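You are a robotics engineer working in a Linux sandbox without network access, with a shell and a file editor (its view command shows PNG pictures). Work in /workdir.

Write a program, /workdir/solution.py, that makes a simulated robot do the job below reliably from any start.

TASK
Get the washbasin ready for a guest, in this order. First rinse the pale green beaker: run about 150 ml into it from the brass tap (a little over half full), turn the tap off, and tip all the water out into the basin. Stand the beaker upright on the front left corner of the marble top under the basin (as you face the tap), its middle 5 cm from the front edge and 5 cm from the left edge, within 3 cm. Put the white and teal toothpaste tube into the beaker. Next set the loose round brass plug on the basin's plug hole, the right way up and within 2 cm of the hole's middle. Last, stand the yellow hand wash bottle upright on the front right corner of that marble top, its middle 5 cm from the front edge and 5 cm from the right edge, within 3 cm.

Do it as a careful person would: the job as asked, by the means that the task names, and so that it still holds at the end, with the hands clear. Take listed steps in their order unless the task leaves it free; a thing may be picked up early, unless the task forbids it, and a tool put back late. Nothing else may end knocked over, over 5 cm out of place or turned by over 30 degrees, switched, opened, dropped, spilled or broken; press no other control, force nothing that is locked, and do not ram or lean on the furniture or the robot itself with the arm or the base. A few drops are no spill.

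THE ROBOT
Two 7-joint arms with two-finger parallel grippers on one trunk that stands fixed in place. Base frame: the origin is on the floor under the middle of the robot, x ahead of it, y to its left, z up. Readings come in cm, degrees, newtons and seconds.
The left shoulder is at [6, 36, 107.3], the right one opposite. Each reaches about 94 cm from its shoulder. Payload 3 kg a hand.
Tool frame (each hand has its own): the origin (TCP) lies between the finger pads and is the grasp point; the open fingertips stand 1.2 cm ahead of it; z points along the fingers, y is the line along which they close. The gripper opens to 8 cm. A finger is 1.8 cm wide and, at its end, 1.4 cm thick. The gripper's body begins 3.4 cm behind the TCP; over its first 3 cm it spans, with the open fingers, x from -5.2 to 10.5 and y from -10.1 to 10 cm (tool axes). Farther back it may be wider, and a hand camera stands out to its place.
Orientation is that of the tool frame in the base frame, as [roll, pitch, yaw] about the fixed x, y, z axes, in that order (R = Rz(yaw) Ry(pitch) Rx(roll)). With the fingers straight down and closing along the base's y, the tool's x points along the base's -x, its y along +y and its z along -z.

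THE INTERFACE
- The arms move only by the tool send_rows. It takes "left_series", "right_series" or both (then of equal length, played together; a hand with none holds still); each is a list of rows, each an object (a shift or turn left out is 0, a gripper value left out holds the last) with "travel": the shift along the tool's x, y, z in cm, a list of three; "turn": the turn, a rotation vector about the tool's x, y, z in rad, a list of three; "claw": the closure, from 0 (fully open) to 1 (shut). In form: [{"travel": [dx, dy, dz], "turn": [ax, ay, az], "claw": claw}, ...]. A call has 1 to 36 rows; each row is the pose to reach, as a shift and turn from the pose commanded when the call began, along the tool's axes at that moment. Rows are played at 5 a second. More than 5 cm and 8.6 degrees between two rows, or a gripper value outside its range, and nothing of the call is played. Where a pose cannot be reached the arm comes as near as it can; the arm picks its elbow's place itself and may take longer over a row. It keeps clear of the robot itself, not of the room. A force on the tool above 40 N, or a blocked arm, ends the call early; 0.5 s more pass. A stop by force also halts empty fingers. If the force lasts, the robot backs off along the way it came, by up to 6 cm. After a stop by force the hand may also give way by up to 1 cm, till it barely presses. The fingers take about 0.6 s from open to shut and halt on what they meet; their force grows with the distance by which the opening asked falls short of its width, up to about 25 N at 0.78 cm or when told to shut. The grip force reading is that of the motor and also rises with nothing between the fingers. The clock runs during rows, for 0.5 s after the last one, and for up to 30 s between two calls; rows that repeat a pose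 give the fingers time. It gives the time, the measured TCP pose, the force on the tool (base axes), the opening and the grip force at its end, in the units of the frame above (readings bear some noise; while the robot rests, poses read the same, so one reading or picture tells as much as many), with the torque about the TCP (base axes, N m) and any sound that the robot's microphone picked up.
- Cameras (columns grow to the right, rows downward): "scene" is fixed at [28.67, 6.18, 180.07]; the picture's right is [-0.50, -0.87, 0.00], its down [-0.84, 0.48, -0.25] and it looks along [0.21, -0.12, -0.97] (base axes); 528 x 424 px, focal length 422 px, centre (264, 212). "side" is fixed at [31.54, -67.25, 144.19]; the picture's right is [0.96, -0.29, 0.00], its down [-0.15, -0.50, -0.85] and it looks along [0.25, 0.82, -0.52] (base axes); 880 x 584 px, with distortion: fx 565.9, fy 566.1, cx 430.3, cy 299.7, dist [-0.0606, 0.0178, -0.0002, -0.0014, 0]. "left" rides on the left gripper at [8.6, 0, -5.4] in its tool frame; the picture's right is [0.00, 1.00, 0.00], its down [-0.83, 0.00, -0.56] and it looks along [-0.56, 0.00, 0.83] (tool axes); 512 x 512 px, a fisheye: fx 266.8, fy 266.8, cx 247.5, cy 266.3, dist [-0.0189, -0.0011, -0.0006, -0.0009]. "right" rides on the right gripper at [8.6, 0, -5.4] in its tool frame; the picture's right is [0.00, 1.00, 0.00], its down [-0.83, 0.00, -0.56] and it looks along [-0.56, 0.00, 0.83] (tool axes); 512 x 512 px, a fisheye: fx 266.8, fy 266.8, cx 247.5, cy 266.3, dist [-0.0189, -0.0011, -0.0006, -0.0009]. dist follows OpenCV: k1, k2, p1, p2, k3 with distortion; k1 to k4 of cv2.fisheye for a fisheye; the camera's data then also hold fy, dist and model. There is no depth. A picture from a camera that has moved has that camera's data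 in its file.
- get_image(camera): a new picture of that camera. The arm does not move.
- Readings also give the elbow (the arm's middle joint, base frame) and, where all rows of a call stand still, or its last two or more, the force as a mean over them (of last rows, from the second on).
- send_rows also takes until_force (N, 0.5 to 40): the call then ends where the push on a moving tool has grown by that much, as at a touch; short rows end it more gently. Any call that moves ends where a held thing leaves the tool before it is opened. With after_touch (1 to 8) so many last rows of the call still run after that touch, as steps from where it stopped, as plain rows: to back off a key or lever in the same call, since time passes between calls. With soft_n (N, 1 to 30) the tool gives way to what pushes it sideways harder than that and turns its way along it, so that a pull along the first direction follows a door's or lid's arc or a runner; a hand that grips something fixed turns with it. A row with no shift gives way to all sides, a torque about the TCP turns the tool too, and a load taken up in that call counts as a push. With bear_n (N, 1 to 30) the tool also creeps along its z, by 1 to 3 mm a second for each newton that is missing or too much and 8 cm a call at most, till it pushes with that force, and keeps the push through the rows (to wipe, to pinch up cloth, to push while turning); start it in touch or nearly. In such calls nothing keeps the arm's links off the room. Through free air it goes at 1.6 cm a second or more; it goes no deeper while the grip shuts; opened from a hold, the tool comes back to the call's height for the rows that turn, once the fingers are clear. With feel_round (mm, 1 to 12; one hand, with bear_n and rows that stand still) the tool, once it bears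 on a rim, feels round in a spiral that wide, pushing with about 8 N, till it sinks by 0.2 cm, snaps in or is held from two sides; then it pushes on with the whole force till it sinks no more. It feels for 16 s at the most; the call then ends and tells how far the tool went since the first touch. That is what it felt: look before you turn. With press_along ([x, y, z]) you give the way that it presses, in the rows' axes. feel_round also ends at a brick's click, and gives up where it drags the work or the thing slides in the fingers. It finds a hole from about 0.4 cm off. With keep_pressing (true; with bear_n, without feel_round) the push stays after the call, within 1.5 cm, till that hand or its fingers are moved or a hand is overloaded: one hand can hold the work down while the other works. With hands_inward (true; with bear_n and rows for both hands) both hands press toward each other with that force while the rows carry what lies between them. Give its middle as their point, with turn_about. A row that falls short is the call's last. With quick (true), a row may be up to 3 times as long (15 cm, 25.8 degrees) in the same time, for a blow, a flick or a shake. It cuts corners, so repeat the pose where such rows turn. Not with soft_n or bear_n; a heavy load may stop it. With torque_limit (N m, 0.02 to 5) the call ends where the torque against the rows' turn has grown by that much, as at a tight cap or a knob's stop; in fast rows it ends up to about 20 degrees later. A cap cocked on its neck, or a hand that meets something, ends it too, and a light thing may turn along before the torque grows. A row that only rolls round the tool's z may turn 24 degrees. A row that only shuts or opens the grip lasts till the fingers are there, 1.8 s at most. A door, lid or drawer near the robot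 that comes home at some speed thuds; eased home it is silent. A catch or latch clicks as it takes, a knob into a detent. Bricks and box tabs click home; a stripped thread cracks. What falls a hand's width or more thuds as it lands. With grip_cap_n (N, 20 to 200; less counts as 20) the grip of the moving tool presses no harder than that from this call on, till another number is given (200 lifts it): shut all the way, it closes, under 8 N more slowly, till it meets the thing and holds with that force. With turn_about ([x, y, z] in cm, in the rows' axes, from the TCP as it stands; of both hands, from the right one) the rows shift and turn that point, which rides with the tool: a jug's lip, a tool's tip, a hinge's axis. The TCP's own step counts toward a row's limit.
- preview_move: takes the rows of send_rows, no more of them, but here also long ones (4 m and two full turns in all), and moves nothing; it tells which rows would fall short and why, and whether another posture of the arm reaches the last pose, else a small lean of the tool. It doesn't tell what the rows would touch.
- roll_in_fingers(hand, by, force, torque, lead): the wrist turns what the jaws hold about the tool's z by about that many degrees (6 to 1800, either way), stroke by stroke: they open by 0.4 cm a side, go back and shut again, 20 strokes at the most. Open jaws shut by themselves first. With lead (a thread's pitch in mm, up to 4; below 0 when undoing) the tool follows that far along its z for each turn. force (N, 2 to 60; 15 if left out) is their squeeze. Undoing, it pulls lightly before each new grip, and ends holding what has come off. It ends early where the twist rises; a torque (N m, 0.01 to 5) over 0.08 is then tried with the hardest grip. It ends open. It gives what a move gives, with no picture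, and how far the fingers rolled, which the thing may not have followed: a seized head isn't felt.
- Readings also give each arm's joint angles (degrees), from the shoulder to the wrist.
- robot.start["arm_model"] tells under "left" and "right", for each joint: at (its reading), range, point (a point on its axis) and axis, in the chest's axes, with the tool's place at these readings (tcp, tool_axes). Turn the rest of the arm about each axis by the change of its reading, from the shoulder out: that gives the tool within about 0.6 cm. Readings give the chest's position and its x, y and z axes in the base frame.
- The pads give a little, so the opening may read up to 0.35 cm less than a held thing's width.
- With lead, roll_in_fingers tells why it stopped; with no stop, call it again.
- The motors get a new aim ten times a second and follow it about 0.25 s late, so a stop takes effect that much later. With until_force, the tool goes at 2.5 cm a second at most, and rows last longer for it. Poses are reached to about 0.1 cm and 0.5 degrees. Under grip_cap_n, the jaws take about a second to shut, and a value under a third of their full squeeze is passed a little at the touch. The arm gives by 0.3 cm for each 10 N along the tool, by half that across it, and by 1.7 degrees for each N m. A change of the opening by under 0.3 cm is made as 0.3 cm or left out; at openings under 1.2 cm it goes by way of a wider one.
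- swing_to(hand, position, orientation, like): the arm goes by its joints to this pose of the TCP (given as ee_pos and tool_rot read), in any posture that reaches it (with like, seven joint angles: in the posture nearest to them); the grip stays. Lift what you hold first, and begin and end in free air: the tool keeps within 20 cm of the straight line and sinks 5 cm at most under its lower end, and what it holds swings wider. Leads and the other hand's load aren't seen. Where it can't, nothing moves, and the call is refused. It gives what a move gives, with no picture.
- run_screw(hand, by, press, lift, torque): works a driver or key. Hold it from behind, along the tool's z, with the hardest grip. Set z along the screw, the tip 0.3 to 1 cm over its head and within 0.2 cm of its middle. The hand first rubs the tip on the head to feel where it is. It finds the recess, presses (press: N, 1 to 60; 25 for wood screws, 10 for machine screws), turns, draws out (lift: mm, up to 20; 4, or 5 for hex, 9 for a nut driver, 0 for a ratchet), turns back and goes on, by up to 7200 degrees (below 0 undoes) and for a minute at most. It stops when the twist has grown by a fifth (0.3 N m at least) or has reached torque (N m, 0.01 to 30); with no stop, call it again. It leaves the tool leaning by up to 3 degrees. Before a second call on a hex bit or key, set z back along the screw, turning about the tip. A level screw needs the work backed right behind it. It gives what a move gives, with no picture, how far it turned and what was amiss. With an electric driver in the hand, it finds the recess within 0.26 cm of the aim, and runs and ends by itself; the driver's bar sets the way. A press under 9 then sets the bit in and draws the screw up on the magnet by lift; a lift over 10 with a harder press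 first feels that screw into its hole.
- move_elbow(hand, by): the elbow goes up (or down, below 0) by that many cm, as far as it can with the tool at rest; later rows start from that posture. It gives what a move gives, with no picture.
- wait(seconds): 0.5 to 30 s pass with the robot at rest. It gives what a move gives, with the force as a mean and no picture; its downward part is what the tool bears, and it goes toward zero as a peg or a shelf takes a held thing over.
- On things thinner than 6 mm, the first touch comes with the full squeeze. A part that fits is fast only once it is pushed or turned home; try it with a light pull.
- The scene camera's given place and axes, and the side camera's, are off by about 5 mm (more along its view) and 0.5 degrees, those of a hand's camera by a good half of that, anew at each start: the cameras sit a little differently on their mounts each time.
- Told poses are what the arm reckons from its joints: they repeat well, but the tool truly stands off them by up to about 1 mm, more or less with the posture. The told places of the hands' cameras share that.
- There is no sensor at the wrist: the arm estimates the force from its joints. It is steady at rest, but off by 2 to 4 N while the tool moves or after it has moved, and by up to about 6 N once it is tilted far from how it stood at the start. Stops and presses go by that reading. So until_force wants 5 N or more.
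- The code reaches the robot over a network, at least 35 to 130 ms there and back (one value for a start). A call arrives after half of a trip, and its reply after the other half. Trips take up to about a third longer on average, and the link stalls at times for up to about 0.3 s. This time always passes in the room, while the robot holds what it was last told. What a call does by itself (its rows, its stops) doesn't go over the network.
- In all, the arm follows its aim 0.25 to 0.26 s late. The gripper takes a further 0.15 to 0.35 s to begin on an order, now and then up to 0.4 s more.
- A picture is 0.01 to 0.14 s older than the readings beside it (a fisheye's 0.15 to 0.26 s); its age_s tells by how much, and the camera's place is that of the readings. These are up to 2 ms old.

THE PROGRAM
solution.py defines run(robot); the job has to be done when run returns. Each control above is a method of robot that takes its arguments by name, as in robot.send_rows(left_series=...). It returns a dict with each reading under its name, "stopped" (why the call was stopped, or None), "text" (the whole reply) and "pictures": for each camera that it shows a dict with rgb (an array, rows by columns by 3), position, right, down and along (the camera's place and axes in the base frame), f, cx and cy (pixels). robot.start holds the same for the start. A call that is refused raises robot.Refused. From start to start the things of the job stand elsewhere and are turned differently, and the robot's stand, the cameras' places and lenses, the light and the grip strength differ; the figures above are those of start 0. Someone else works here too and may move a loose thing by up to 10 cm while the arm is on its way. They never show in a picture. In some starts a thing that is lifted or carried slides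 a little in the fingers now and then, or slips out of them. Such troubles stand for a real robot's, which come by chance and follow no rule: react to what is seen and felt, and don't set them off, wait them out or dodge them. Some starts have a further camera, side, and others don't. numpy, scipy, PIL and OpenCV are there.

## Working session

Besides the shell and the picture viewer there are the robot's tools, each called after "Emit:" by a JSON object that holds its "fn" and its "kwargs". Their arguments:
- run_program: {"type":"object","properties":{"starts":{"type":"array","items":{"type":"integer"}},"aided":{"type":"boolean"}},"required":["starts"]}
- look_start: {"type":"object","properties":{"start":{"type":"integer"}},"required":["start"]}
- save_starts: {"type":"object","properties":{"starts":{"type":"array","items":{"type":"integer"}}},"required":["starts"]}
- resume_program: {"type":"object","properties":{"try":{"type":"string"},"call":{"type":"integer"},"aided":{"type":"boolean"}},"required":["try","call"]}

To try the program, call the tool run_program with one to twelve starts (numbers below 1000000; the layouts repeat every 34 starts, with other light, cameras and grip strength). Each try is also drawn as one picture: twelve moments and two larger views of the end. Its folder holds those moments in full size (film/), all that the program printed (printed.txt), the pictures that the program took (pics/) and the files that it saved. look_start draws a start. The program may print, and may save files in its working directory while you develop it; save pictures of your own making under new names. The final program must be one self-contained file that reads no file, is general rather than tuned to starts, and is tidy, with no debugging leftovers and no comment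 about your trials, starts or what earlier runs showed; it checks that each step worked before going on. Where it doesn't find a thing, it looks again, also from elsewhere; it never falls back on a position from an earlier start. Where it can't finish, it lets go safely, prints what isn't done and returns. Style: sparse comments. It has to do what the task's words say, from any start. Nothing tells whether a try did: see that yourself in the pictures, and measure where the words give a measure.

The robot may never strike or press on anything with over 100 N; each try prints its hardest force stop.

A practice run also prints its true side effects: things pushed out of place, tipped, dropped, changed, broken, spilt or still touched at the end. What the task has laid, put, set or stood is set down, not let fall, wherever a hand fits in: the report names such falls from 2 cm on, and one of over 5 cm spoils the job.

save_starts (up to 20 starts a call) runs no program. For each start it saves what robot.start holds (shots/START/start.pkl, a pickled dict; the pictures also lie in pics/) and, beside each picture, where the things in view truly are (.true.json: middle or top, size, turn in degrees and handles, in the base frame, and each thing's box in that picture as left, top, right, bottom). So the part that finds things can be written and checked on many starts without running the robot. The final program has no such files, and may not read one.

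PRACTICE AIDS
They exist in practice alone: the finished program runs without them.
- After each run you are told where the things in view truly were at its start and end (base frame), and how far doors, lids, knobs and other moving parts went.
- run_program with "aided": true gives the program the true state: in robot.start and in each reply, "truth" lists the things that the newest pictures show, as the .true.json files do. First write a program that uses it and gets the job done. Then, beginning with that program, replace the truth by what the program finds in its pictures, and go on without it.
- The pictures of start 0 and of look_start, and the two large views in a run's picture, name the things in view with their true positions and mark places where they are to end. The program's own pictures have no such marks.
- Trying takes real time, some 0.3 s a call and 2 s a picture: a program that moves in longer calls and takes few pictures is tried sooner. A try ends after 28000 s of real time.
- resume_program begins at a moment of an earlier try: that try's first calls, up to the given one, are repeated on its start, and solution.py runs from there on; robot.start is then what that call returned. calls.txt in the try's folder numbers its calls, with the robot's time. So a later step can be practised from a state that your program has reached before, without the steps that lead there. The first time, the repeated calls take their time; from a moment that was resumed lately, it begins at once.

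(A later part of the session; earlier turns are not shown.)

```bash
cd /workdir; cat > tab.py <<'E'
import json,glob,pickle,os,sys
import numpy as np
def truth(s):
    T={}
    for f in glob.glob(f'shots/{s}/pics/*.true.json'):
        for t in json.load(open(f))['things']:
            T.setdefault(t['name'],t)
    return T
if __name__=='__main__':
  S=sorted(int(x) for x in os.listdir('shots'))
  for s in S:
    T=truth(s); st=pickle.load(open(f'shots/{s}/start.pkl','rb'))
    print(s,list(st['pictures']), st['left_ee_pos'],st['right_ee_pos'], st['chest position'], st['pictures']['scene']['position'], st['pictures']['scene']['rgb'].shape)
    for n,t in T.items():
        print('    ',n,t.get('centre',t.get('top')),t.get('size'),t.get('yaw'),t.get('tilt'),t.get('axis',''),t.get('pivot',''),t.get('now',''))
E
python3 tab.py
```

```text
0 ['scene', 'right', 'left', 'side'] [48.44, 20.96, 128.31] [53.38, -22.06, 126.02] [0.0, -0.01, 107.31] [ 28.67   6.18 180.07] (424, 528, 3)
     rinsing beaker [47.5, 13.0, 81.0] [7.2, 7.0, 8.8] -178.0 0   
     basin [65.4, -0.6, 83.9] [35.6, 35.6, 14.6] 0.0 0   
     vanity top [64.6, -1.1, 76.0] [40.8, 46.7, 1.2] 0.0 0   
     toothpaste tube [49.0, -20.0, 84.8] [5.6, 3.6, 16.5] 0.0 0   
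     basin plug [59.0, -21.0, 78.1] [5.4, 5.4, 3.0] 0.0 0   
     plug hole [65.4, -0.6, 78.7] [2.4, 2.4] 0.0 None   
     hand wash bottle [78.6, -19.1, 85.0] [4.8, 4.8, 16.8] -84.0 0   
     temperature knob [82.0, 7.3, 112.2] None None None [1.0, 0.0, 0.0] [82.0, 7.3, 112.2] 0.0
     tap lever [81.0, 7.3, 107.1] None None None [0.0, 1.0, 0.0] [81.0, 7.3, 111.4] 0.0
     bottle cap [78.6, -19.1, 93.0] [2.5, 2.4, 1.4] -84.0 0   
1 ['scene', 'right', 'left', 'side'] [45.92, 25.6, 119.6] [57.3, -25.49, 120.49] [-0.01, -0.01, 107.3] [ 25.44   0.76 185.95] (424, 528, 3)
     rinsing beaker [49.5, 23.2, 81.0] [7.2, 7.0, 8.8] 0.0 0   
     basin [60.4, 4.4, 83.9] [35.6, 35.6, 14.6] 0.0 0   
     vanity top [59.6, 3.9, 76.0] [40.8, 46.7, 1.2] 0.0 0   
     toothpaste tube [44.0, -15.0, 84.8] [5.6, 3.6, 16.5] 0.0 0   
     basin plug [54.0, -16.0, 78.1] [5.4, 5.4, 3.0] 0.0 0   
     plug hole [60.4, 4.4, 78.7] [2.4, 2.4] 0.0 None   
     hand wash bottle [73.6, -14.1, 85.0] [4.8, 4.8, 16.8] -84.0 0   
     bottle cap [73.6, -14.1, 93.0] [2.5, 2.4, 1.4] -84.0 0   
     temperature knob [77.0, 12.3, 112.2] None None None [1.0, 0.0, 0.0] [77.0, 12.3, 112.2] 0.0
     tap lever [76.0, 12.3, 107.1] None None None [0.0, 1.0, 0.0] [76.0, 12.3, 111.4] 0.0
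2 ['scene', 'right', 'left', 'side'] [42.19, 23.95, 124.4] [47.24, -10.91, 127.12] [-0.02, 0.01, 107.3] [ 69.37  -3.22 181.53] (424, 528, 3)
     rinsing beaker [30.5, 14.4, 81.0] [7.2, 7.0, 8.8] -133.0 0   
     basin [53.7, 10.5, 83.9] [35.6, 35.6, 14.6] 45.0 0   
     vanity top [53.5, 9.5, 76.0] [40.8, 46.7, 1.2] 45.0 0   
     toothpaste tube [55.9, -14.8, 84.8] [5.6, 3.6, 16.5] 45.0 0   
     basin plug [63.6, -8.5, 78.1] [5.4, 5.4, 3.0] 45.0 0   
     plug hole [53.7, 10.5, 78.7] [2.4, 2.4] 45.0 None   
     hand wash bottle [76.2, 6.7, 85.0] [4.8, 4.8, 16.8] -39.0 0   
     temperature knob [59.9, 27.8, 112.2] None None None [0.71, 0.71, 0.0] [59.9, 27.8, 112.2] 0.0
     tap lever [59.2, 27.1, 107.1] None None None [-0.71, 0.71, 0.0] [59.2, 27.1, 111.4] 0.0
3 ['scene', 'right', 'left', 'side'] [58.05, 28.67, 126.17] [51.91, -20.74, 123.46] [0.01, -0.01, 107.31] [ 26.48  11.47 220.9 ] (424, 528, 3)
     rinsing beaker [47.4, 12.2, 81.0] [7.2, 7.0, 8.8] 114.0 0   
     basin [60.4, -5.6, 83.9] [35.6, 35.6, 14.6] 0.0 0   
     vanity top [59.6, -6.1, 76.0] [40.8, 46.7, 1.2] 0.0 0   
     toothpaste tube [44.0, -25.0, 84.8] [5.6, 3.6, 16.5] 0.0 0   
     basin plug [54.0, -26.0, 78.1] [5.4, 5.4, 3.0] 0.0 0   
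     plug hole [60.4, -5.6, 78.7] [2.4, 2.4] 0.0 None   
     hand wash bottle [73.7, -26.5, 85.0] [4.8, 4.8, 16.8] 2.0 0   
     temperature knob [77.0, 2.3, 112.2] None None None [1.0, 0.0, 0.0] [77.0, 2.3, 112.2] 0.0
     tap lever [76.0, 2.3, 107.1] None None None [0.0, 1.0, 0.0] [76.0, 2.3, 111.4] 0.0
     bottle cap [73.7, -26.5, 93.0] [2.5, 2.4, 1.4] 2.0 0   
4 ['scene', 'right', 'left', 'side'] [57.19, 24.47, 127.25] [55.46, -15.42, 120.56] [-0.0, -0.01, 107.3] [ 26.21  12.8  183.39] (424, 528, 3)
     rinsing beaker [54.5, 23.2, 81.0] [7.2, 7.0, 8.8] 0.0 0   
     basin [65.4, 4.4, 83.9] [35.6, 35.6, 14.6] 0.0 0   
     vanity top [64.6, 3.9, 76.0] [40.8, 46.7, 1.2] 0.0 0   
     toothpaste tube [49.0, -15.0, 84.8] [5.6, 3.6, 16.5] 0.0 0   
     basin plug [64.7, -15.1, 78.1] [5.4, 5.4, 3.0] -177.0 0   
     plug hole [65.4, 4.4, 78.7] [2.4, 2.4] 0.0 None   
     hand wash bottle [74.4, -15.7, 85.0] [4.8, 4.8, 16.8] -93.0 0   
     temperature knob [82.0, 12.3, 112.2] None None None [1.0, 0.0, 0.0] [82.0, 12.3, 112.2] 0.0
     bottle cap [74.4, -15.7, 93.0] [2.5, 2.4, 1.4] -93.0 0   
     tap lever [81.0, 12.3, 107.1] None None None [0.0, 1.0, 0.0] [81.0, 12.3, 111.4] 0.0
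5 ['scene', 'right', 'left', 'side'] [57.36, 33.82, 121.95] [45.27, -17.42, 123.18] [0.0, -0.01, 107.3] [ 11.87  16.47 180.5 ] (424, 528, 3)
     rinsing beaker [38.7, 17.4, 81.0] [7.2, 7.0, 8.8] 72.0 0   
     basin [55.4, -0.6, 83.9] [35.6, 35.6, 14.6] 0.0 0   
     vanity top [54.6, -1.1, 76.0] [40.8, 46.7, 1.2] 0.0 0   
     toothpaste tube [39.0, -20.0, 84.8] [5.6, 3.6, 16.5] 0.0 0   
     basin plug [49.0, -21.0, 78.1] [5.4, 5.4, 3.0] 0.0 0   
     plug hole [55.4, -0.6, 78.7] [2.4, 2.4] 0.0 None   
     hand wash bottle [68.6, -19.1, 85.0] [4.8, 4.8, 16.8] -84.0 0   
     temperature knob [72.0, 7.3, 112.2] None None None [1.0, 0.0, 0.0] [72.0, 7.3, 112.2] 0.0
     tap lever [71.0, 7.3, 107.1] None None None [0.0, 1.0, 0.0] [71.0, 7.3, 111.4] 0.0
     bottle cap [68.6, -19.1, 93.0] [2.5, 2.4, 1.4] -84.0 0   
6 ['scene', 'right', 'left', 'side'] [42.79, 22.91, 120.47] [51.21, -19.09, 128.8] [0.0, 0.0, 107.3] [ 33.73   1.99 185.85] (424, 528, 3)
     rinsing beaker [31.0, 13.8, 81.0] [7.2, 7.0, 8.8] 51.0 0   
     basin [53.7, 10.5, 83.9] [35.6, 35.6, 14.6] 45.0 0   
     vanity top [53.5, 9.5, 76.0] [40.8, 46.7, 1.2] 45.0 0   
     toothpaste tube [55.9, -14.9, 84.8] [5.6, 3.6, 16.5] 45.0 0   
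     basin plug [63.6, -8.5, 78.1] [5.4, 5.4, 3.0] 45.0 0   
     plug hole [53.7, 10.5, 78.7] [2.4, 2.4] 45.0 None   
     hand wash bottle [76.2, 6.7, 85.0] [4.8, 4.8, 16.8] -39.0 0   
     temperature knob [59.9, 27.7, 112.2] None None None [0.71, 0.71, 0.0] [59.9, 27.8, 112.2] 0.0
     tap lever [59.2, 27.1, 107.1] None None None [-0.71, 0.71, 0.0] [59.2, 27.1, 111.4] 0.0
7 ['scene', 'right', 'left', 'side'] [51.81, 23.79, 120.29] [50.72, -24.49, 124.95] [0.0, 0.0, 107.3] [ 58.46   7.92 187.34] (424, 528, 3)
     rinsing beaker [57.9, 19.4, 81.0] [7.2, 7.0, 8.8] -5.0 0   
     basin [65.4, -0.6, 83.9] [35.6, 35.6, 14.6] 0.0 0   
     vanity top [64.6, -1.1, 76.0] [40.8, 46.7, 1.2] 0.0 0   
     toothpaste tube [49.0, -20.0, 84.8] [5.6, 3.6, 16.5] 0.0 0   
     basin plug [57.1, -21.1, 78.1] [5.4, 5.4, 3.0] 82.0 0   
     plug hole [65.4, -0.6, 78.7] [2.4, 2.4] 0.0 None   
     hand wash bottle [72.3, -21.8, 85.0] [4.8, 4.8, 16.8] -3.0 0   
     temperature knob [82.0, 7.3, 112.2] None None None [1.0, 0.0, 0.0] [82.0, 7.3, 112.2] 0.0
     tap lever [81.0, 7.3, 107.1] None None None [0.0, 1.0, 0.0] [81.0, 7.3, 111.4] 0.0
     bottle cap [72.3, -21.8, 93.0] [2.5, 2.4, 1.4] -3.0 0   
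8 ['scene', 'right', 'left', 'side'] [53.4, 20.21, 123.59] [49.73, -21.12, 125.35] [-0.0, -0.01, 107.29] [  6.31   1.84 215.95] (424, 528, 3)
     rinsing beaker [49.5, 23.2, 81.0] [7.2, 7.0, 8.8] 0.0 0   
     basin [60.4, 4.4, 83.9] [35.6, 35.6, 14.6] 0.0 0   
     vanity top [59.6, 3.9, 76.0] [40.8, 46.7, 1.2] 0.0 0   
     toothpaste tube [44.0, -15.0, 84.8] [5.6, 3.6, 16.5] 0.0 0   
     basin plug [54.0, -16.0, 78.1] [5.4, 5.4, 3.0] 0.0 0   
     plug hole [60.4, 4.4, 78.7] [2.4, 2.4] 0.0 None   
     hand wash bottle [73.6, -14.1, 85.0] [4.8, 4.8, 16.8] -84.0 0   
     temperature knob [77.0, 12.3, 112.2] None None None [1.0, 0.0, 0.0] [77.0, 12.3, 112.2] 0.0
     tap lever [76.0, 12.3, 107.1] None None None [0.0, 1.0, 0.0] [76.0, 12.3, 111.4] 0.0
     bottle cap [73.6, -14.1, 93.0] [2.5, 2.4, 1.4] -84.0 0   
9 ['scene', 'right', 'left', 'side'] [58.32, 24.9, 126.21] [53.42, -20.35, 126.53] [-0.01, -0.01, 107.29] [ 24.92  13.73 184.19] (424, 528, 3)
     rinsing beaker [42.9, 18.4, 81.0] [7.2, 7.0, 8.8] -167.0 0   
     basin [55.4, -0.6, 83.9] [35.6, 35.6, 14.6] 0.0 0   
     vanity top [54.6, -1.1, 76.0] [40.8, 46.7, 1.2] 0.0 0   
     toothpaste tube [39.0, -20.0, 84.8] [5.6, 3.6, 16.5] 0.0 0   
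     basin plug [49.0, -21.0, 78.1] [5.4, 5.4, 3.0] 0.0 0   
     plug hole [55.4, -0.6, 78.7] [2.4, 2.4] 0.0 None   
     hand wash bottle [69.9, -21.7, 85.0] [4.8, 4.8, 16.8] -2.0 0   
     temperature knob [72.0, 7.3, 112.2] None None None [1.0, 0.0, 0.0] [72.0, 7.3, 112.2] 0.0
     tap lever [71.0, 7.3, 107.1] None None None [0.0, 1.0, 0.0] [71.0, 7.3, 111.4] 0.0
     bottle cap [69.9, -21.7, 93.0] [2.5, 2.4, 1.4] -2.0 0   
10 ['scene', 'right', 'left', 'side'] [55.55, 29.22, 124.68] [52.22, -15.9, 124.98] [0.03, 0.01, 107.29] [ 24.87   5.67 184.72] (424, 528, 3)
     rinsing beaker [41.6, 19.5, 81.0] [7.2, 7.0, 8.8] 3.0 0   
     basin [55.4, -0.6, 83.9] [35.6, 35.6, 14.6] 0.0 0   
     vanity top [54.6, -1.1, 76.0] [40.8, 46.7, 1.2] 0.0 0   
     toothpaste tube [39.0, -20.0, 84.8] [5.6, 3.6, 16.5] 0.0 0   
     basin plug [55.0, -20.8, 78.1] [5.4, 5.4, 3.0] -172.0 0   
     plug hole [55.4, -0.6, 78.7] [2.4, 2.4] 0.0 None   
     hand wash bottle [70.7, -20.0, 85.0] [4.8, 4.8, 16.8] -5.0 0   
     temperature knob [72.0, 7.3, 112.2] None None None [1.0, 0.0, 0.0] [72.0, 7.3, 112.2] 0.0
     tap lever [71.0, 7.3, 107.1] None None None [0.0, 1.0, 0.0] [71.0, 7.3, 111.4] 0.0
     bottle cap [70.7, -20.0, 93.0] [2.5, 2.4, 1.4] -5.0 0   
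11 ['scene', 'right', 'left', 'side'] [61.23, 33.48, 121.41] [52.23, -25.07, 120.48] [-0.0, -0.0, 107.3] [ 44.03   9.68 187.83] (424, 528, 3)
     rinsing beaker [49.5, 23.2, 81.0] [7.2, 7.0, 8.8] 0.0 0   
     basin [60.4, 4.4, 83.9] [35.6, 35.6, 14.6] 0.0 0   
     vanity top [59.6, 3.9, 76.0] [40.8, 46.7, 1.2] 0.0 0   
     toothpaste tube [44.0, -15.0, 84.8] [5.6, 3.6, 16.5] 0.0 0   
     basin plug [57.1, -16.1, 78.1] [5.4, 5.4, 3.0] 177.0 0   
     plug hole [60.4, 4.4, 78.7] [2.4, 2.4] 0.0 None   
     hand wash bottle [66.7, -16.9, 85.0] [4.8, 4.8, 16.8] -178.0 0   
     temperature knob [77.0, 12.3, 112.2] None None None [1.0, 0.0, 0.0] [77.0, 12.3, 112.2] 0.0
     tap lever [76.0, 12.3, 107.1] None None None [0.0, 1.0, 0.0] [76.0, 12.3, 111.4] 0.0
     bottle cap [66.7, -16.9, 93.0] [2.5, 2.4, 1.4] -178.0 0   
12 ['scene', 'right', 'left', 'side'] [52.3, 29.17, 121.62] [54.07, -17.06, 120.49] [0.02, -0.01, 107.3] [ 33.44  11.64 184.86] (424, 528, 3)
     rinsing beaker [56.1, 18.2, 81.0] [7.2, 7.0, 8.8] 179.0 0   
     basin [65.4, -0.6, 83.9] [35.6, 35.6, 14.6] 0.0 0   
     vanity top [64.6, -1.1, 76.0] [40.8, 46.7, 1.2] 0.0 0   
     toothpaste tube [49.0, -20.0, 84.8] [5.6, 3.6, 16.5] 0.0 0   
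     basin plug [60.2, -22.5, 78.1] [5.4, 5.4, 3.0] -1.0 0   
     plug hole [65.4, -0.6, 78.7] [2.4, 2.4] 0.0 None   
     hand wash bottle [82.6, -21.8, 85.0] [4.8, 4.8, 16.8] 86.0 0   
     temperature knob [82.0, 7.3, 112.2] None None None [1.0, 0.0, 0.0] [82.0, 7.3, 112.2] 0.0
     tap lever [81.0, 7.3, 107.1] None None None [0.0, 1.0, 0.0] [81.0, 7.3, 111.4] 0.0
     bottle cap [82.6, -21.8, 93.0] [2.5, 2.4, 1.4] 86.0 0   
13 ['scene', 'right', 'left', 'side'] [64.35, 20.48, 122.3] [61.32, -21.89, 119.58] [0.0, -0.0, 107.31] [ 39.49   5.25 186.75] (424, 528, 3)
     rinsing beaker [57.3, 19.4, 81.0] [7.2, 7.0, 8.8] 87.0 0   
     basin [65.4, -0.6, 83.9] [35.6, 35.6, 14.6] 0.0 0   
     vanity top [64.6, -1.1, 76.0] [40.8, 46.7, 1.2] 0.0 0   
     toothpaste tube [49.0, -20.0, 84.8] [5.6, 3.6, 16.5] 0.0 0   
     basin plug [59.0, -21.0, 78.1] [5.4, 5.4, 3.0] 0.0 0   
     plug hole [65.4, -0.6, 78.7] [2.4, 2.4] 0.0 None   
     hand wash bottle [74.6, -19.9, 85.0] [4.8, 4.8, 16.8] 82.0 0   
     temperature knob [82.0, 7.3, 112.2] None None None [1.0, 0.0, 0.0] [82.0, 7.3, 112.2] 0.0
     tap lever [81.0, 7.3, 107.1] None None None [0.0, 1.0, 0.0] [81.0, 7.3, 111.4] 0.0
     bottle cap [74.6, -19.9, 93.0] [2.5, 2.4, 1.4] 82.0 0   
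14 ['scene', 'right', 'left', 'side'] [40.7, 26.44, 120.02] [47.04, -11.91, 127.36] [0.01, -0.0, 107.32] [ 42.14  15.42 185.39] (424, 528, 3)
     rinsing beaker [32.7, 16.1, 81.0] [7.2, 7.0, 8.8] 45.0 0   
     basin [53.7, 10.5, 83.9] [35.6, 35.6, 14.6] 45.0 0   
     vanity top [53.5, 9.5, 76.0] [40.8, 46.7, 1.2] 45.0 0   
     toothpaste tube [55.9, -14.8, 84.8] [5.6, 3.6, 16.5] 45.0 0   
     basin plug [60.0, -8.8, 78.1] [5.4, 5.4, 3.0] 37.0 0   
     plug hole [53.7, 10.5, 78.7] [2.4, 2.4] 45.0 None   
     hand wash bottle [75.7, 5.6, 85.0] [4.8, 4.8, 16.8] 128.0 0   
     temperature knob [59.9, 27.8, 112.2] None None None [0.71, 0.71, 0.0] [59.9, 27.8, 112.2] 0.0
     tap lever [59.2, 27.1, 107.1] None None None [-0.71, 0.71, 0.0] [59.2, 27.1, 111.4] 0.0
15 ['scene', 'right', 'left', 'side'] [40.97, 31.05, 120.3] [47.43, -9.96, 126.18] [0.02, -0.0, 107.3] [ 60.58 -16.37 183.7 ] (424, 528, 3)
     rinsing beaker [42.5, 19.9, 81.0] [7.2, 7.0, 8.8] -75.0 0   
     basin [60.4, 4.4, 83.9] [35.6, 35.6, 14.6] 0.0 0   
     vanity top [59.6, 3.9, 76.0] [40.8, 46.7, 1.2] 0.0 0   
     toothpaste tube [44.0, -15.0, 84.8] [5.6, 3.6, 16.5] 0.0 0   
     basin plug [54.0, -16.0, 78.1] [5.4, 5.4, 3.0] 0.0 0   
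     plug hole [60.4, 4.4, 78.7] [2.4, 2.4] 0.0 None   
     hand wash bottle [77.4, -15.8, 85.0] [4.8, 4.8, 16.8] -88.0 0   
     temperature knob [77.0, 12.3, 112.2] None None None [1.0, 0.0, 0.0] [77.0, 12.3, 112.2] 0.0
     tap lever [76.0, 12.3, 107.1] None None None [0.0, 1.0, 0.0] [76.0, 12.3, 111.4] 0.0
     bottle cap [77.4, -15.8, 93.0] [2.5, 2.4, 1.4] -88.0 0   
16 ['scene', 'right', 'left', 'side'] [51.02, 41.38, 128.05] [48.38, -3.02, 119.1] [0.01, 0.0, 107.32] [ 51.69  24.95 186.2 ] (424, 528, 3)
     rinsing beaker [39.8, 30.2, 81.0] [7.2, 7.0, 8.8] 45.0 0   
     basin [60.8, 24.6, 83.9] [35.6, 35.6, 14.6] 45.0 0   
     vanity top [60.6, 23.7, 76.0] [40.8, 46.7, 1.2] 45.0 0   
     toothpaste tube [62.9, -0.7, 84.8] [5.6, 3.6, 16.5] 45.0 0   
     basin plug [70.7, 5.7, 78.1] [5.4, 5.4, 3.0] 45.0 0   
     plug hole [60.8, 24.6, 78.7] [2.4, 2.4] 45.0 None   
     hand wash bottle [82.4, 19.9, 85.0] [4.8, 4.8, 16.8] -125.0 0   
     temperature knob [66.9, 41.9, 112.2] None None None [0.71, 0.71, 0.0] [67.0, 41.9, 112.2] 0.0
     tap lever [66.3, 41.2, 107.1] None None None [-0.71, 0.71, 0.0] [66.3, 41.2, 111.4] 0.0
17 ['scene', 'right', 'left', 'side'] [58.19, 25.58, 122.96] [55.86, -20.3, 118.8] [0.01, 0.0, 107.29] [ 26.12  12.47 185.99] (424, 528, 3)
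     rinsing beaker [42.2, 21.3, 81.0] [7.2, 7.0, 8.8] -89.0 0   
     basin [60.4, 4.4, 83.9] [35.6, 35.6, 14.6] 0.0 0   
     vanity top [59.6, 3.9, 76.0] [40.8, 46.7, 1.2] 0.0 0   
     toothpaste tube [44.0, -15.0, 84.8] [5.6, 3.6, 16.5] 0.0 0   
     basin plug [54.0, -16.0, 78.1] [5.4, 5.4, 3.0] 0.0 0   
     plug hole [60.4, 4.4, 78.7] [2.4, 2.4] 0.0 None   
     hand wash bottle [63.8, -16.3, 85.0] [4.8, 4.8, 16.8] 80.0 0   
     temperature knob [77.0, 12.3, 112.2] None None None [1.0, 0.0, 0.0] [77.0, 12.3, 112.2] 0.0
     bottle cap [63.8, -16.3, 93.0] [2.5, 2.4, 1.4] 80.0 0   
     tap lever [76.0, 12.3, 107.1] None None None [0.0, 1.0, 0.0] [76.0, 12.3, 111.4] 0.0
18 ['scene', 'right', 'left', 'side'] [60.56, 34.31, 125.45] [46.66, -13.33, 122.77] [0.01, 0.01, 107.3] [ 44.23  13.96 187.31] (424, 528, 3)
     rinsing beaker [59.5, 23.2, 81.0] [7.2, 7.0, 8.8] 0.0 0   
     basin [70.4, 4.4, 83.9] [35.6, 35.6, 14.6] 0.0 0   
     vanity top [69.6, 3.9, 76.0] [40.8, 46.7, 1.2] 0.0 0   
     toothpaste tube [54.0, -15.0, 84.8] [5.6, 3.6, 16.5] 0.0 0   
     basin plug [51.6, -8.3, 78.1] [5.4, 5.4, 3.0] 180.0 0   
     plug hole [70.4, 4.4, 78.7] [2.4, 2.4] 0.0 None   
     hand wash bottle [79.2, -17.0, 85.0] [4.8, 4.8, 16.8] -176.0 0   
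     temperature knob [87.0, 12.3, 112.2] None None None [1.0, 0.0, 0.0] [87.0, 12.3, 112.2] 0.0
     tap lever [86.0, 12.3, 107.1] None None None [0.0, 1.0, 0.0] [86.0, 12.3, 111.4] 0.0
     bottle cap [79.2, -17.0, 93.0] [2.5, 2.4, 1.4] -176.0 0   
19 ['scene', 'right', 'left', 'side'] [53.1, 22.63, 121.5] [51.99, -21.95, 122.08] [0.01, 0.01, 107.3] [ 17.46  11.29 182.47] (424, 528, 3)
     rinsing beaker [45.7, 22.5, 81.0] [7.2, 7.0, 8.8] 77.0 0   
     basin [60.4, 4.4, 83.9] [35.6, 35.6, 14.6] 0.0 0   
     vanity top [59.6, 3.9, 76.0] [40.8, 46.7, 1.2] 0.0 0   
     toothpaste tube [44.0, -15.0, 84.8] [5.6, 3.6, 16.5] 0.0 0   
     basin plug [54.0, -16.0, 78.1] [5.4, 5.4, 3.0] 0.0 0   
     plug hole [60.4, 4.4, 78.7] [2.4, 2.4] 0.0 None   
     hand wash bottle [66.7, -16.3, 85.0] [4.8, 4.8, 16.8] -174.0 0   
     temperature knob [77.0, 12.3, 112.2] None None None [1.0, 0.0, 0.0] [77.0, 12.3, 112.2] 0.0
     tap lever [76.0, 12.3, 107.1] None None None [0.0, 1.0, 0.0] [76.0, 12.3, 111.4] 0.0
     bottle cap [66.7, -16.3, 93.0] [2.5, 2.4, 1.4] -174.0 0   
20 ['scene', 'right', 'left', 'side'] [61.71, 28.77, 121.49] [54.07, -13.18, 125.41] [0.0, -0.0, 107.3] [ 14.24   9.65 181.28] (424, 528, 3)
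     rinsing beaker [38.1, 17.1, 81.0] [7.2, 7.0, 8.8] 19.0 0   
     basin [55.4, -0.6, 83.9] [35.6, 35.6, 14.6] 0.0 0   
     vanity top [54.6, -1.1, 76.0] [40.8, 46.7, 1.2] 0.0 0   
     toothpaste tube [39.0, -20.0, 84.8] [5.6, 3.6, 16.5] 0.0 0   
     basin plug [46.4, -18.8, 78.1] [5.4, 5.4, 3.0] -96.0 0   
     plug hole [55.4, -0.6, 78.7] [2.4, 2.4] 0.0 None   
     hand wash bottle [68.6, -19.1, 85.0] [4.8, 4.8, 16.8] -84.0 0   
     temperature knob [72.0, 7.3, 112.2] None None None [1.0, 0.0, 0.0] [72.0, 7.3, 112.2] 0.0
     tap lever [71.0, 7.3, 107.1] None None None [0.0, 1.0, 0.0] [71.0, 7.3, 111.4] 0.0
     bottle cap [68.6, -19.1, 93.0] [2.5, 2.4, 1.4] -84.0 0   
21 ['scene', 'right', 'left', 'side'] [51.24, 28.1, 122.94] [46.19, -14.86, 126.66] [0.0, 0.0, 107.3] [ 31.72  10.49 186.28] (424, 528, 3)
     rinsing beaker [49.5, 23.2, 81.0] [7.2, 7.0, 8.8] 0.0 0   
     basin [60.4, 4.4, 83.9] [35.6, 35.6, 14.6] 0.0 0   
     vanity top [59.6, 3.9, 76.0] [40.8, 46.7, 1.2] 0.0 0   
     toothpaste tube [44.0, -15.0, 84.8] [5.6, 3.6, 16.5] 0.0 0   
     basin plug [54.0, -16.0, 78.1] [5.4, 5.4, 3.0] 0.0 0   
     plug hole [60.4, 4.4, 78.7] [2.4, 2.4] 0.0 None   
     hand wash bottle [67.2, -14.8, 85.0] [4.8, 4.8, 16.8] 91.0 0   
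     temperature knob [77.0, 12.3, 112.2] None None None [1.0, 0.0, 0.0] [77.0, 12.3, 112.2] 0.0
     tap lever [76.0, 12.3, 107.1] None None None [0.0, 1.0, 0.0] [76.0, 12.3, 111.4] 0.0
     bottle cap [67.2, -14.8, 93.0] [2.5, 2.4, 1.4] 91.0 0   
22 ['scene', 'right', 'left', 'side'] [50.93, 29.41, 126.08] [50.01, -18.87, 123.37] [-0.0, 0.01, 107.31] [ 37.03   8.36 187.83] (424, 528, 3)
     rinsing beaker [42.5, 23.1, 81.0] [7.2, 7.0, 8.8] -24.0 0   
     basin [60.4, 4.4, 83.9] [35.6, 35.6, 14.6] 0.0 0   
     vanity top [59.6, 3.9, 76.0] [40.8, 46.7, 1.2] 0.0 0   
     toothpaste tube [44.0, -15.0, 84.8] [5.6, 3.6, 16.5] 0.0 0   
     basin plug [54.0, -16.0, 78.1] [5.4, 5.4, 3.0] 0.0 0   
     plug hole [60.4, 4.4, 78.7] [2.4, 2.4] 0.0 None   
     hand wash bottle [69.9, -16.5, 85.0] [4.8, 4.8, 16.8] -8.0 0   
     temperature knob [77.0, 12.3, 112.2] None None None [1.0, 0.0, 0.0] [77.0, 12.3, 112.2] 0.0
     tap lever [76.0, 12.3, 107.1] None None None [0.0, 1.0, 0.0] [76.0, 12.3, 111.4] 0.0
     bottle cap [69.9, -16.5, 93.0] [2.5, 2.4, 1.4] -8.0 0   
23 ['scene', 'right', 'left', 'side'] [54.26, 18.21, 128.42] [55.02, -27.38, 123.23] [-0.01, -0.01, 107.3] [3.6820e+01 4.0000e-02 1.8407e+02] (424, 528, 3)
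     rinsing beaker [46.1, 12.4, 81.0] [7.2, 7.0, 8.8] 104.0 0   
     basin [60.4, -5.6, 83.9] [35.6, 35.6, 14.6] 0.0 0   
     vanity top [59.6, -6.1, 76.0] [40.8, 46.7, 1.2] 0.0 0   
     toothpaste tube [44.0, -25.0, 84.8] [5.6, 3.6, 16.5] 0.0 0   
     basin plug [55.0, -27.3, 78.1] [5.4, 5.4, 3.0] 92.0 0   
     plug hole [60.4, -5.6, 78.7] [2.4, 2.4] 0.0 None   
     hand wash bottle [77.3, -24.1, 85.0] [4.8, 4.8, 16.8] -98.0 0   
     temperature knob [77.0, 2.3, 112.2] None None None [1.0, 0.0, 0.0] [77.0, 2.3, 112.2] 0.0
     tap lever [76.0, 2.3, 107.1] None None None [0.0, 1.0, 0.0] [76.0, 2.3, 111.4] 0.0
     bottle cap [77.3, -24.1, 93.0] [2.5, 2.4, 1.4] -98.0 0   
24 ['scene', 'right', 'left', 'side'] [61.16, 24.48, 127.93] [62.58, -20.8, 123.7] [-0.01, 0.01, 107.3] [ 14.25  -0.31 181.7 ] (424, 528, 3)
     rinsing beaker [53.5, 24.1, 81.0] [7.2, 7.0, 8.8] 175.0 1   
     basin [60.4, 4.4, 83.9] [35.6, 35.6, 14.6] 0.0 0   
     vanity top [59.6, 3.9, 76.0] [40.8, 46.7, 1.2] 0.0 0   
     toothpaste tube [43.3, -15.1, 84.8] [5.6, 3.6, 16.5] -158.0 0   
     basin plug [54.0, -16.0, 78.1] [5.4, 5.4, 3.0] 0.0 0   
     plug hole [60.4, 4.4, 78.7] [2.4, 2.4] 0.0 None   
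     hand wash bottle [70.9, -16.1, 85.0] [4.8, 4.8, 16.8] 85.0 0   
     temperature knob [77.0, 12.3, 112.2] None None None [1.0, 0.0, 0.0] [77.0, 12.3, 112.2] 0.0
     tap lever [76.0, 12.3, 107.1] None None None [0.0, 1.0, 0.0] [76.0, 12.3, 111.4] 0.0
     bottle cap [70.9, -16.1, 93.0] [2.5, 2.4, 1.4] 85.0 0   
25 ['scene', 'right', 'left', 'side'] [41.16, 25.7, 126.58] [54.95, -16.32, 123.78] [0.01, 0.01, 107.3] [ 16.27  -4.22 181.53] (424, 528, 3)
     rinsing beaker [32.7, 16.0, 81.0] [7.2, 7.0, 8.8] 45.0 0   
     basin [53.7, 10.5, 83.9] [35.6, 35.6, 14.6] 45.0 0   
     vanity top [53.5, 9.5, 76.0] [40.8, 46.7, 1.2] 45.0 0   
     toothpaste tube [55.9, -14.9, 84.8] [5.6, 3.6, 16.5] 45.0 0   
     basin plug [63.6, -8.5, 78.1] [5.4, 5.4, 3.0] 45.0 0   
     plug hole [53.7, 10.5, 78.7] [2.4, 2.4] 45.0 None   
     hand wash bottle [72.1, 1.3, 85.0] [4.8, 4.8, 16.8] 57.0 0   
     temperature knob [59.9, 27.7, 112.2] None None None [0.71, 0.71, 0.0] [59.9, 27.8, 112.2] 0.0
     tap lever [59.2, 27.1, 107.1] None None None [-0.71, 0.71, 0.0] [59.2, 27.1, 111.4] 0.0
     bottle cap [72.1, 1.3, 93.0] [2.5, 2.4, 1.4] 57.0 0   
26 ['scene', 'right', 'left', 'side'] [44.08, 20.28, 121.23] [64.5, -22.05, 123.34] [-0.01, -0.01, 107.31] [ 33.81  -5.32 190.18] (424, 528, 3)
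     rinsing beaker [27.4, 11.0, 81.0] [7.2, 7.0, 8.8] 129.0 0   
     basin [53.7, 10.5, 83.9] [35.6, 35.6, 14.6] 45.0 0   
     vanity top [53.5, 9.5, 76.0] [40.8, 46.7, 1.2] 45.0 0   
     toothpaste tube [56.7, -14.9, 84.8] [5.6, 3.6, 16.5] 132.0 0   
     basin plug [63.6, -8.5, 78.1] [5.4, 5.4, 3.0] 45.0 0   
     plug hole [53.7, 10.5, 78.7] [2.4, 2.4] 45.0 None   
     hand wash bottle [73.2, 2.5, 85.0] [4.8, 4.8, 16.8] 38.0 0   
     temperature knob [59.9, 27.7, 112.2] None None None [0.71, 0.71, 0.0] [59.9, 27.8, 112.2] 0.0
     tap lever [59.2, 27.1, 107.1] None None None [-0.71, 0.71, 0.0] [59.2, 27.1, 111.4] 0.0
     bottle cap [73.2, 2.5, 93.0] [2.5, 2.4, 1.4] 38.0 0   
27 ['scene', 'right', 'left', 'side'] [57.57, 30.48, 126.53] [62.13, -26.27, 124.94] [-0.01, -0.01, 107.3] [ 60.57   9.07 188.66] (424, 528, 3)
     rinsing beaker [52.7, 20.7, 81.0] [7.2, 7.0, 8.8] 103.0 0   
     basin [70.4, 4.4, 83.9] [35.6, 35.6, 14.6] 0.0 0   
     vanity top [69.6, 3.9, 76.0] [40.8, 46.7, 1.2] 0.0 0   
     toothpaste tube [54.0, -15.0, 84.8] [5.6, 3.6, 16.5] 0.0 0   
     basin plug [64.0, -16.0, 78.1] [5.4, 5.4, 3.0] 0.0 0   
     plug hole [70.4, 4.4, 78.7] [2.4, 2.4] 0.0 None   
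     hand wash bottle [73.6, -15.7, 85.0] [4.8, 4.8, 16.8] -85.0 0   
     bottle cap [73.6, -15.7, 93.0] [2.5, 2.4, 1.4] -85.0 0   
     temperature knob [87.0, 12.3, 112.2] None None None [1.0, 0.0, 0.0] [87.0, 12.3, 112.2] 0.0
     tap lever [86.0, 12.3, 107.1] None None None [0.0, 1.0, 0.0] [86.0, 12.3, 111.4] 0.0
28 ['scene', 'right', 'left', 'side'] [45.41, 30.27, 127.12] [53.05, -15.69, 125.73] [0.01, 0.01, 107.31] [ 43.15  13.68 186.36] (424, 528, 3)
     rinsing beaker [36.6, 21.3, 81.0] [7.2, 7.0, 8.8] 123.0 0   
     basin [60.8, 17.5, 83.9] [35.6, 35.6, 14.6] 45.0 0   
     vanity top [60.6, 16.6, 76.0] [40.8, 46.7, 1.2] 45.0 0   
     toothpaste tube [62.9, -7.8, 84.8] [5.6, 3.6, 16.5] 45.0 0   
     basin plug [71.6, 0.2, 78.1] [5.4, 5.4, 3.0] -48.0 0   
     plug hole [60.8, 17.5, 78.7] [2.4, 2.4] 45.0 None   
     hand wash bottle [78.1, 5.9, 85.0] [4.8, 4.8, 16.8] 138.0 0   
     temperature knob [66.9, 34.8, 112.2] None None None [0.71, 0.71, 0.0] [67.0, 34.8, 112.2] 0.0
     tap lever [66.3, 34.1, 107.1] None None None [-0.71, 0.71, 0.0] [66.3, 34.1, 111.4] 0.0
29 ['scene', 'right', 'left', 'side'] [54.64, 24.37, 123.0] [52.2, -18.6, 121.15] [0.0, 0.0, 107.32] [ 35.68   6.75 187.67] (424, 528, 3)
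     rinsing beaker [40.0, 23.4, 81.0] [7.2, 7.0, 8.8] -117.0 0   
     basin [55.4, 4.4, 83.9] [35.6, 35.6, 14.6] 0.0 0   
     vanity top [54.6, 3.9, 76.0] [40.8, 46.7, 1.2] 0.0 0   
     toothpaste tube [39.0, -15.0, 84.8] [5.6, 3.6, 16.5] 0.0 0   
     basin plug [49.0, -16.0, 78.1] [5.4, 5.4, 3.0] 0.0 0   
     plug hole [55.4, 4.4, 78.7] [2.4, 2.4] 0.0 None   
     hand wash bottle [66.0, -16.2, 85.0] [4.8, 4.8, 16.8] -94.0 0   
     temperature knob [72.0, 12.3, 112.2] None None None [1.0, 0.0, 0.0] [72.0, 12.3, 112.2] 0.0
     tap lever [71.0, 12.3, 107.1] None None None [0.0, 1.0, 0.0] [71.0, 12.3, 111.4] 0.0
     bottle cap [66.0, -16.2, 93.0] [2.5, 2.4, 1.4] -94.0 0   
30 ['scene', 'right', 'left', 'side'] [44.94, 33.66, 121.41] [55.97, -0.65, 124.17] [0.01, -0.01, 107.29] [ 60.88  12.93 185.43] (424, 528, 3)
     rinsing beaker [39.8, 30.2, 81.0] [7.2, 7.0, 8.8] 45.0 0   
     basin [60.8, 24.6, 83.9] [35.6, 35.6, 14.6] 45.0 0   
     vanity top [60.6, 23.6, 76.0] [40.8, 46.7, 1.2] 45.0 0   
     toothpaste tube [62.9, -0.7, 84.8] [5.6, 3.6, 16.5] 45.0 0   
     basin plug [70.7, 5.6, 78.1] [5.4, 5.4, 3.0] 45.0 0   
     plug hole [60.8, 24.6, 78.7] [2.4, 2.4] 45.0 None   
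     hand wash bottle [83.2, 20.8, 85.0] [4.8, 4.8, 16.8] -39.0 0   
     temperature knob [66.9, 41.9, 112.2] None None None [0.71, 0.71, 0.0] [67.0, 41.9, 112.2] 0.0
     tap lever [66.3, 41.2, 107.1] None None None [-0.71, 0.71, 0.0] [66.3, 41.2, 111.4] 0.0
31 ['scene', 'right', 'left', 'side'] [46.07, 27.21, 120.54] [62.61, -17.07, 123.73] [0.01, 0.01, 107.3] [ 57.89  38.45 181.75] (424, 528, 3)
     rinsing beaker [59.5, 23.2, 81.0] [7.2, 7.0, 8.8] 0.0 0   
     basin [70.4, 4.4, 83.9] [35.6, 35.6, 14.6] 0.0 0   
     vanity top [69.6, 3.9, 76.0] [40.8, 46.7, 1.2] 0.0 0   
     toothpaste tube [54.0, -15.0, 84.8] [5.6, 3.6, 16.5] 0.0 0   
     basin plug [51.6, -7.4, 78.1] [5.4, 5.4, 3.0] 4.0 0   
     plug hole [70.4, 4.4, 78.7] [2.4, 2.4] 0.0 None   
     hand wash bottle [83.3, -16.2, 85.0] [4.8, 4.8, 16.8] 178.0 0   
     bottle cap [83.3, -16.2, 93.0] [2.5, 2.4, 1.4] 178.0 0   
     temperature knob [87.0, 12.3, 112.2] None None None [1.0, 0.0, 0.0] [87.0, 12.3, 112.2] 0.0
     tap lever [86.0, 12.3, 107.1] None None None [0.0, 1.0, 0.0] [86.0, 12.3, 111.4] 0.0
32 ['scene', 'right', 'left', 'side'] [62.16, 24.5, 123.65] [50.71, -20.27, 120.86] [0.0, -0.02, 107.28] [ 30.17  11.87 183.28] (424, 528, 3)
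     rinsing beaker [54.8, 22.1, 81.0] [7.2, 7.0, 8.8] 160.0 0   
     basin [70.4, 4.4, 83.9] [35.6, 35.6, 14.6] 0.0 0   
     vanity top [69.6, 3.9, 76.0] [40.8, 46.7, 1.2] 0.0 0   
     toothpaste tube [54.0, -15.0, 84.8] [5.6, 3.6, 16.5] 0.0 0   
     basin plug [62.2, -15.1, 78.1] [5.4, 5.4, 3.0] -4.0 0   
     plug hole [70.4, 4.4, 78.7] [2.4, 2.4] 0.0 None   
     hand wash bottle [78.2, -15.8, 85.0] [4.8, 4.8, 16.8] -93.0 0   
     temperature knob [87.0, 12.3, 112.2] None None None [1.0, 0.0, 0.0] [87.0, 12.3, 112.2] 0.0
     tap lever [86.0, 12.3, 107.1] None None None [0.0, 1.0, 0.0] [86.0, 12.3, 111.4] 0.0
     bottle cap [78.2, -15.8, 93.0] [2.5, 2.4, 1.4] -93.0 0   
33 ['scene', 'right', 'left', 'side'] [40.14, 27.2, 119.36] [48.15, -6.09, 128.04] [-0.01, 0.01, 107.28] [ 47.83   1.17 185.3 ] (424, 528, 3)
     rinsing beaker [33.4, 25.3, 81.0] [7.2, 7.0, 8.8] 54.0 0   
     basin [53.7, 17.5, 83.9] [35.6, 35.6, 14.6] 45.0 0   
     vanity top [53.5, 16.6, 76.0] [40.8, 46.7, 1.2] 45.0 0   
     toothpaste tube [55.9, -7.8, 84.8] [5.6, 3.6, 16.5] 45.0 0   
     basin plug [65.7, 0.5, 78.1] [5.4, 5.4, 3.0] -128.0 0   
     plug hole [53.7, 17.5, 78.7] [2.4, 2.4] 45.0 None   
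     hand wash bottle [76.2, 13.8, 85.0] [4.8, 4.8, 16.8] -39.0 0   
     temperature knob [59.9, 34.8, 112.2] None None None [0.71, 0.71, 0.0] [59.9, 34.9, 112.2] 0.0
     tap lever [59.2, 34.2, 107.1] None None None [-0.71, 0.71, 0.0] [59.2, 34.2, 111.4] 0.0
```

```bash
cd /workdir; cat > mont.py <<'E'
import sys,cv2,numpy as np
def mont(files,cols,out,scale=1.0,labels=None):
    ims=[cv2.imread(f) if isinstance(f,str) else f for f in files]
    ims=[cv2.resize(i,None,fx=scale,fy=scale,interpolation=cv2.INTER_AREA if scale<1 else cv2.INTER_CUBIC) for i in ims]
    h=max(i.shape[0] for i in ims); w=max(i.shape[1] for i in ims)
    rows=(len(ims)+cols-1)//cols
    M=np.zeros((rows*h,cols*w,3),np.uint8)
    for k,i in enumerate(ims):
        r,c=divmod(k,cols); M[r*h:r*h+i.shape[0],c*w:c*w+i.shape[1]]=i
        if labels: cv2.putText(M,str(labels[k]),(c*w+4,r*h+16),0,0.55,(0,255,255),2)
    cv2.imwrite(out,M)
if __name__=='__main__':
    out=sys.argv[1]; cols=int(sys.argv[2]); sc=float(sys.argv[3]); fs=sys.argv[4:]
    mont(fs,cols,out,sc,[f.split('/')[-1][:-4] for f in fs])
E
mkdir -p v; python3 -c "
from mont import mont
S=[1,2,3,7,8,12,15,16,18,26,27,31]
mont([f'shots/{s}/pics/000_scene.png' for s in S],4,'v/a.png',0.9,S)
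S=[1,2,12,16,18,26]
mont([f'shots/{s}/pics/000_side.png' for s in S],2,'v/b.png',1,S)
"
```

```text
(no output)
```

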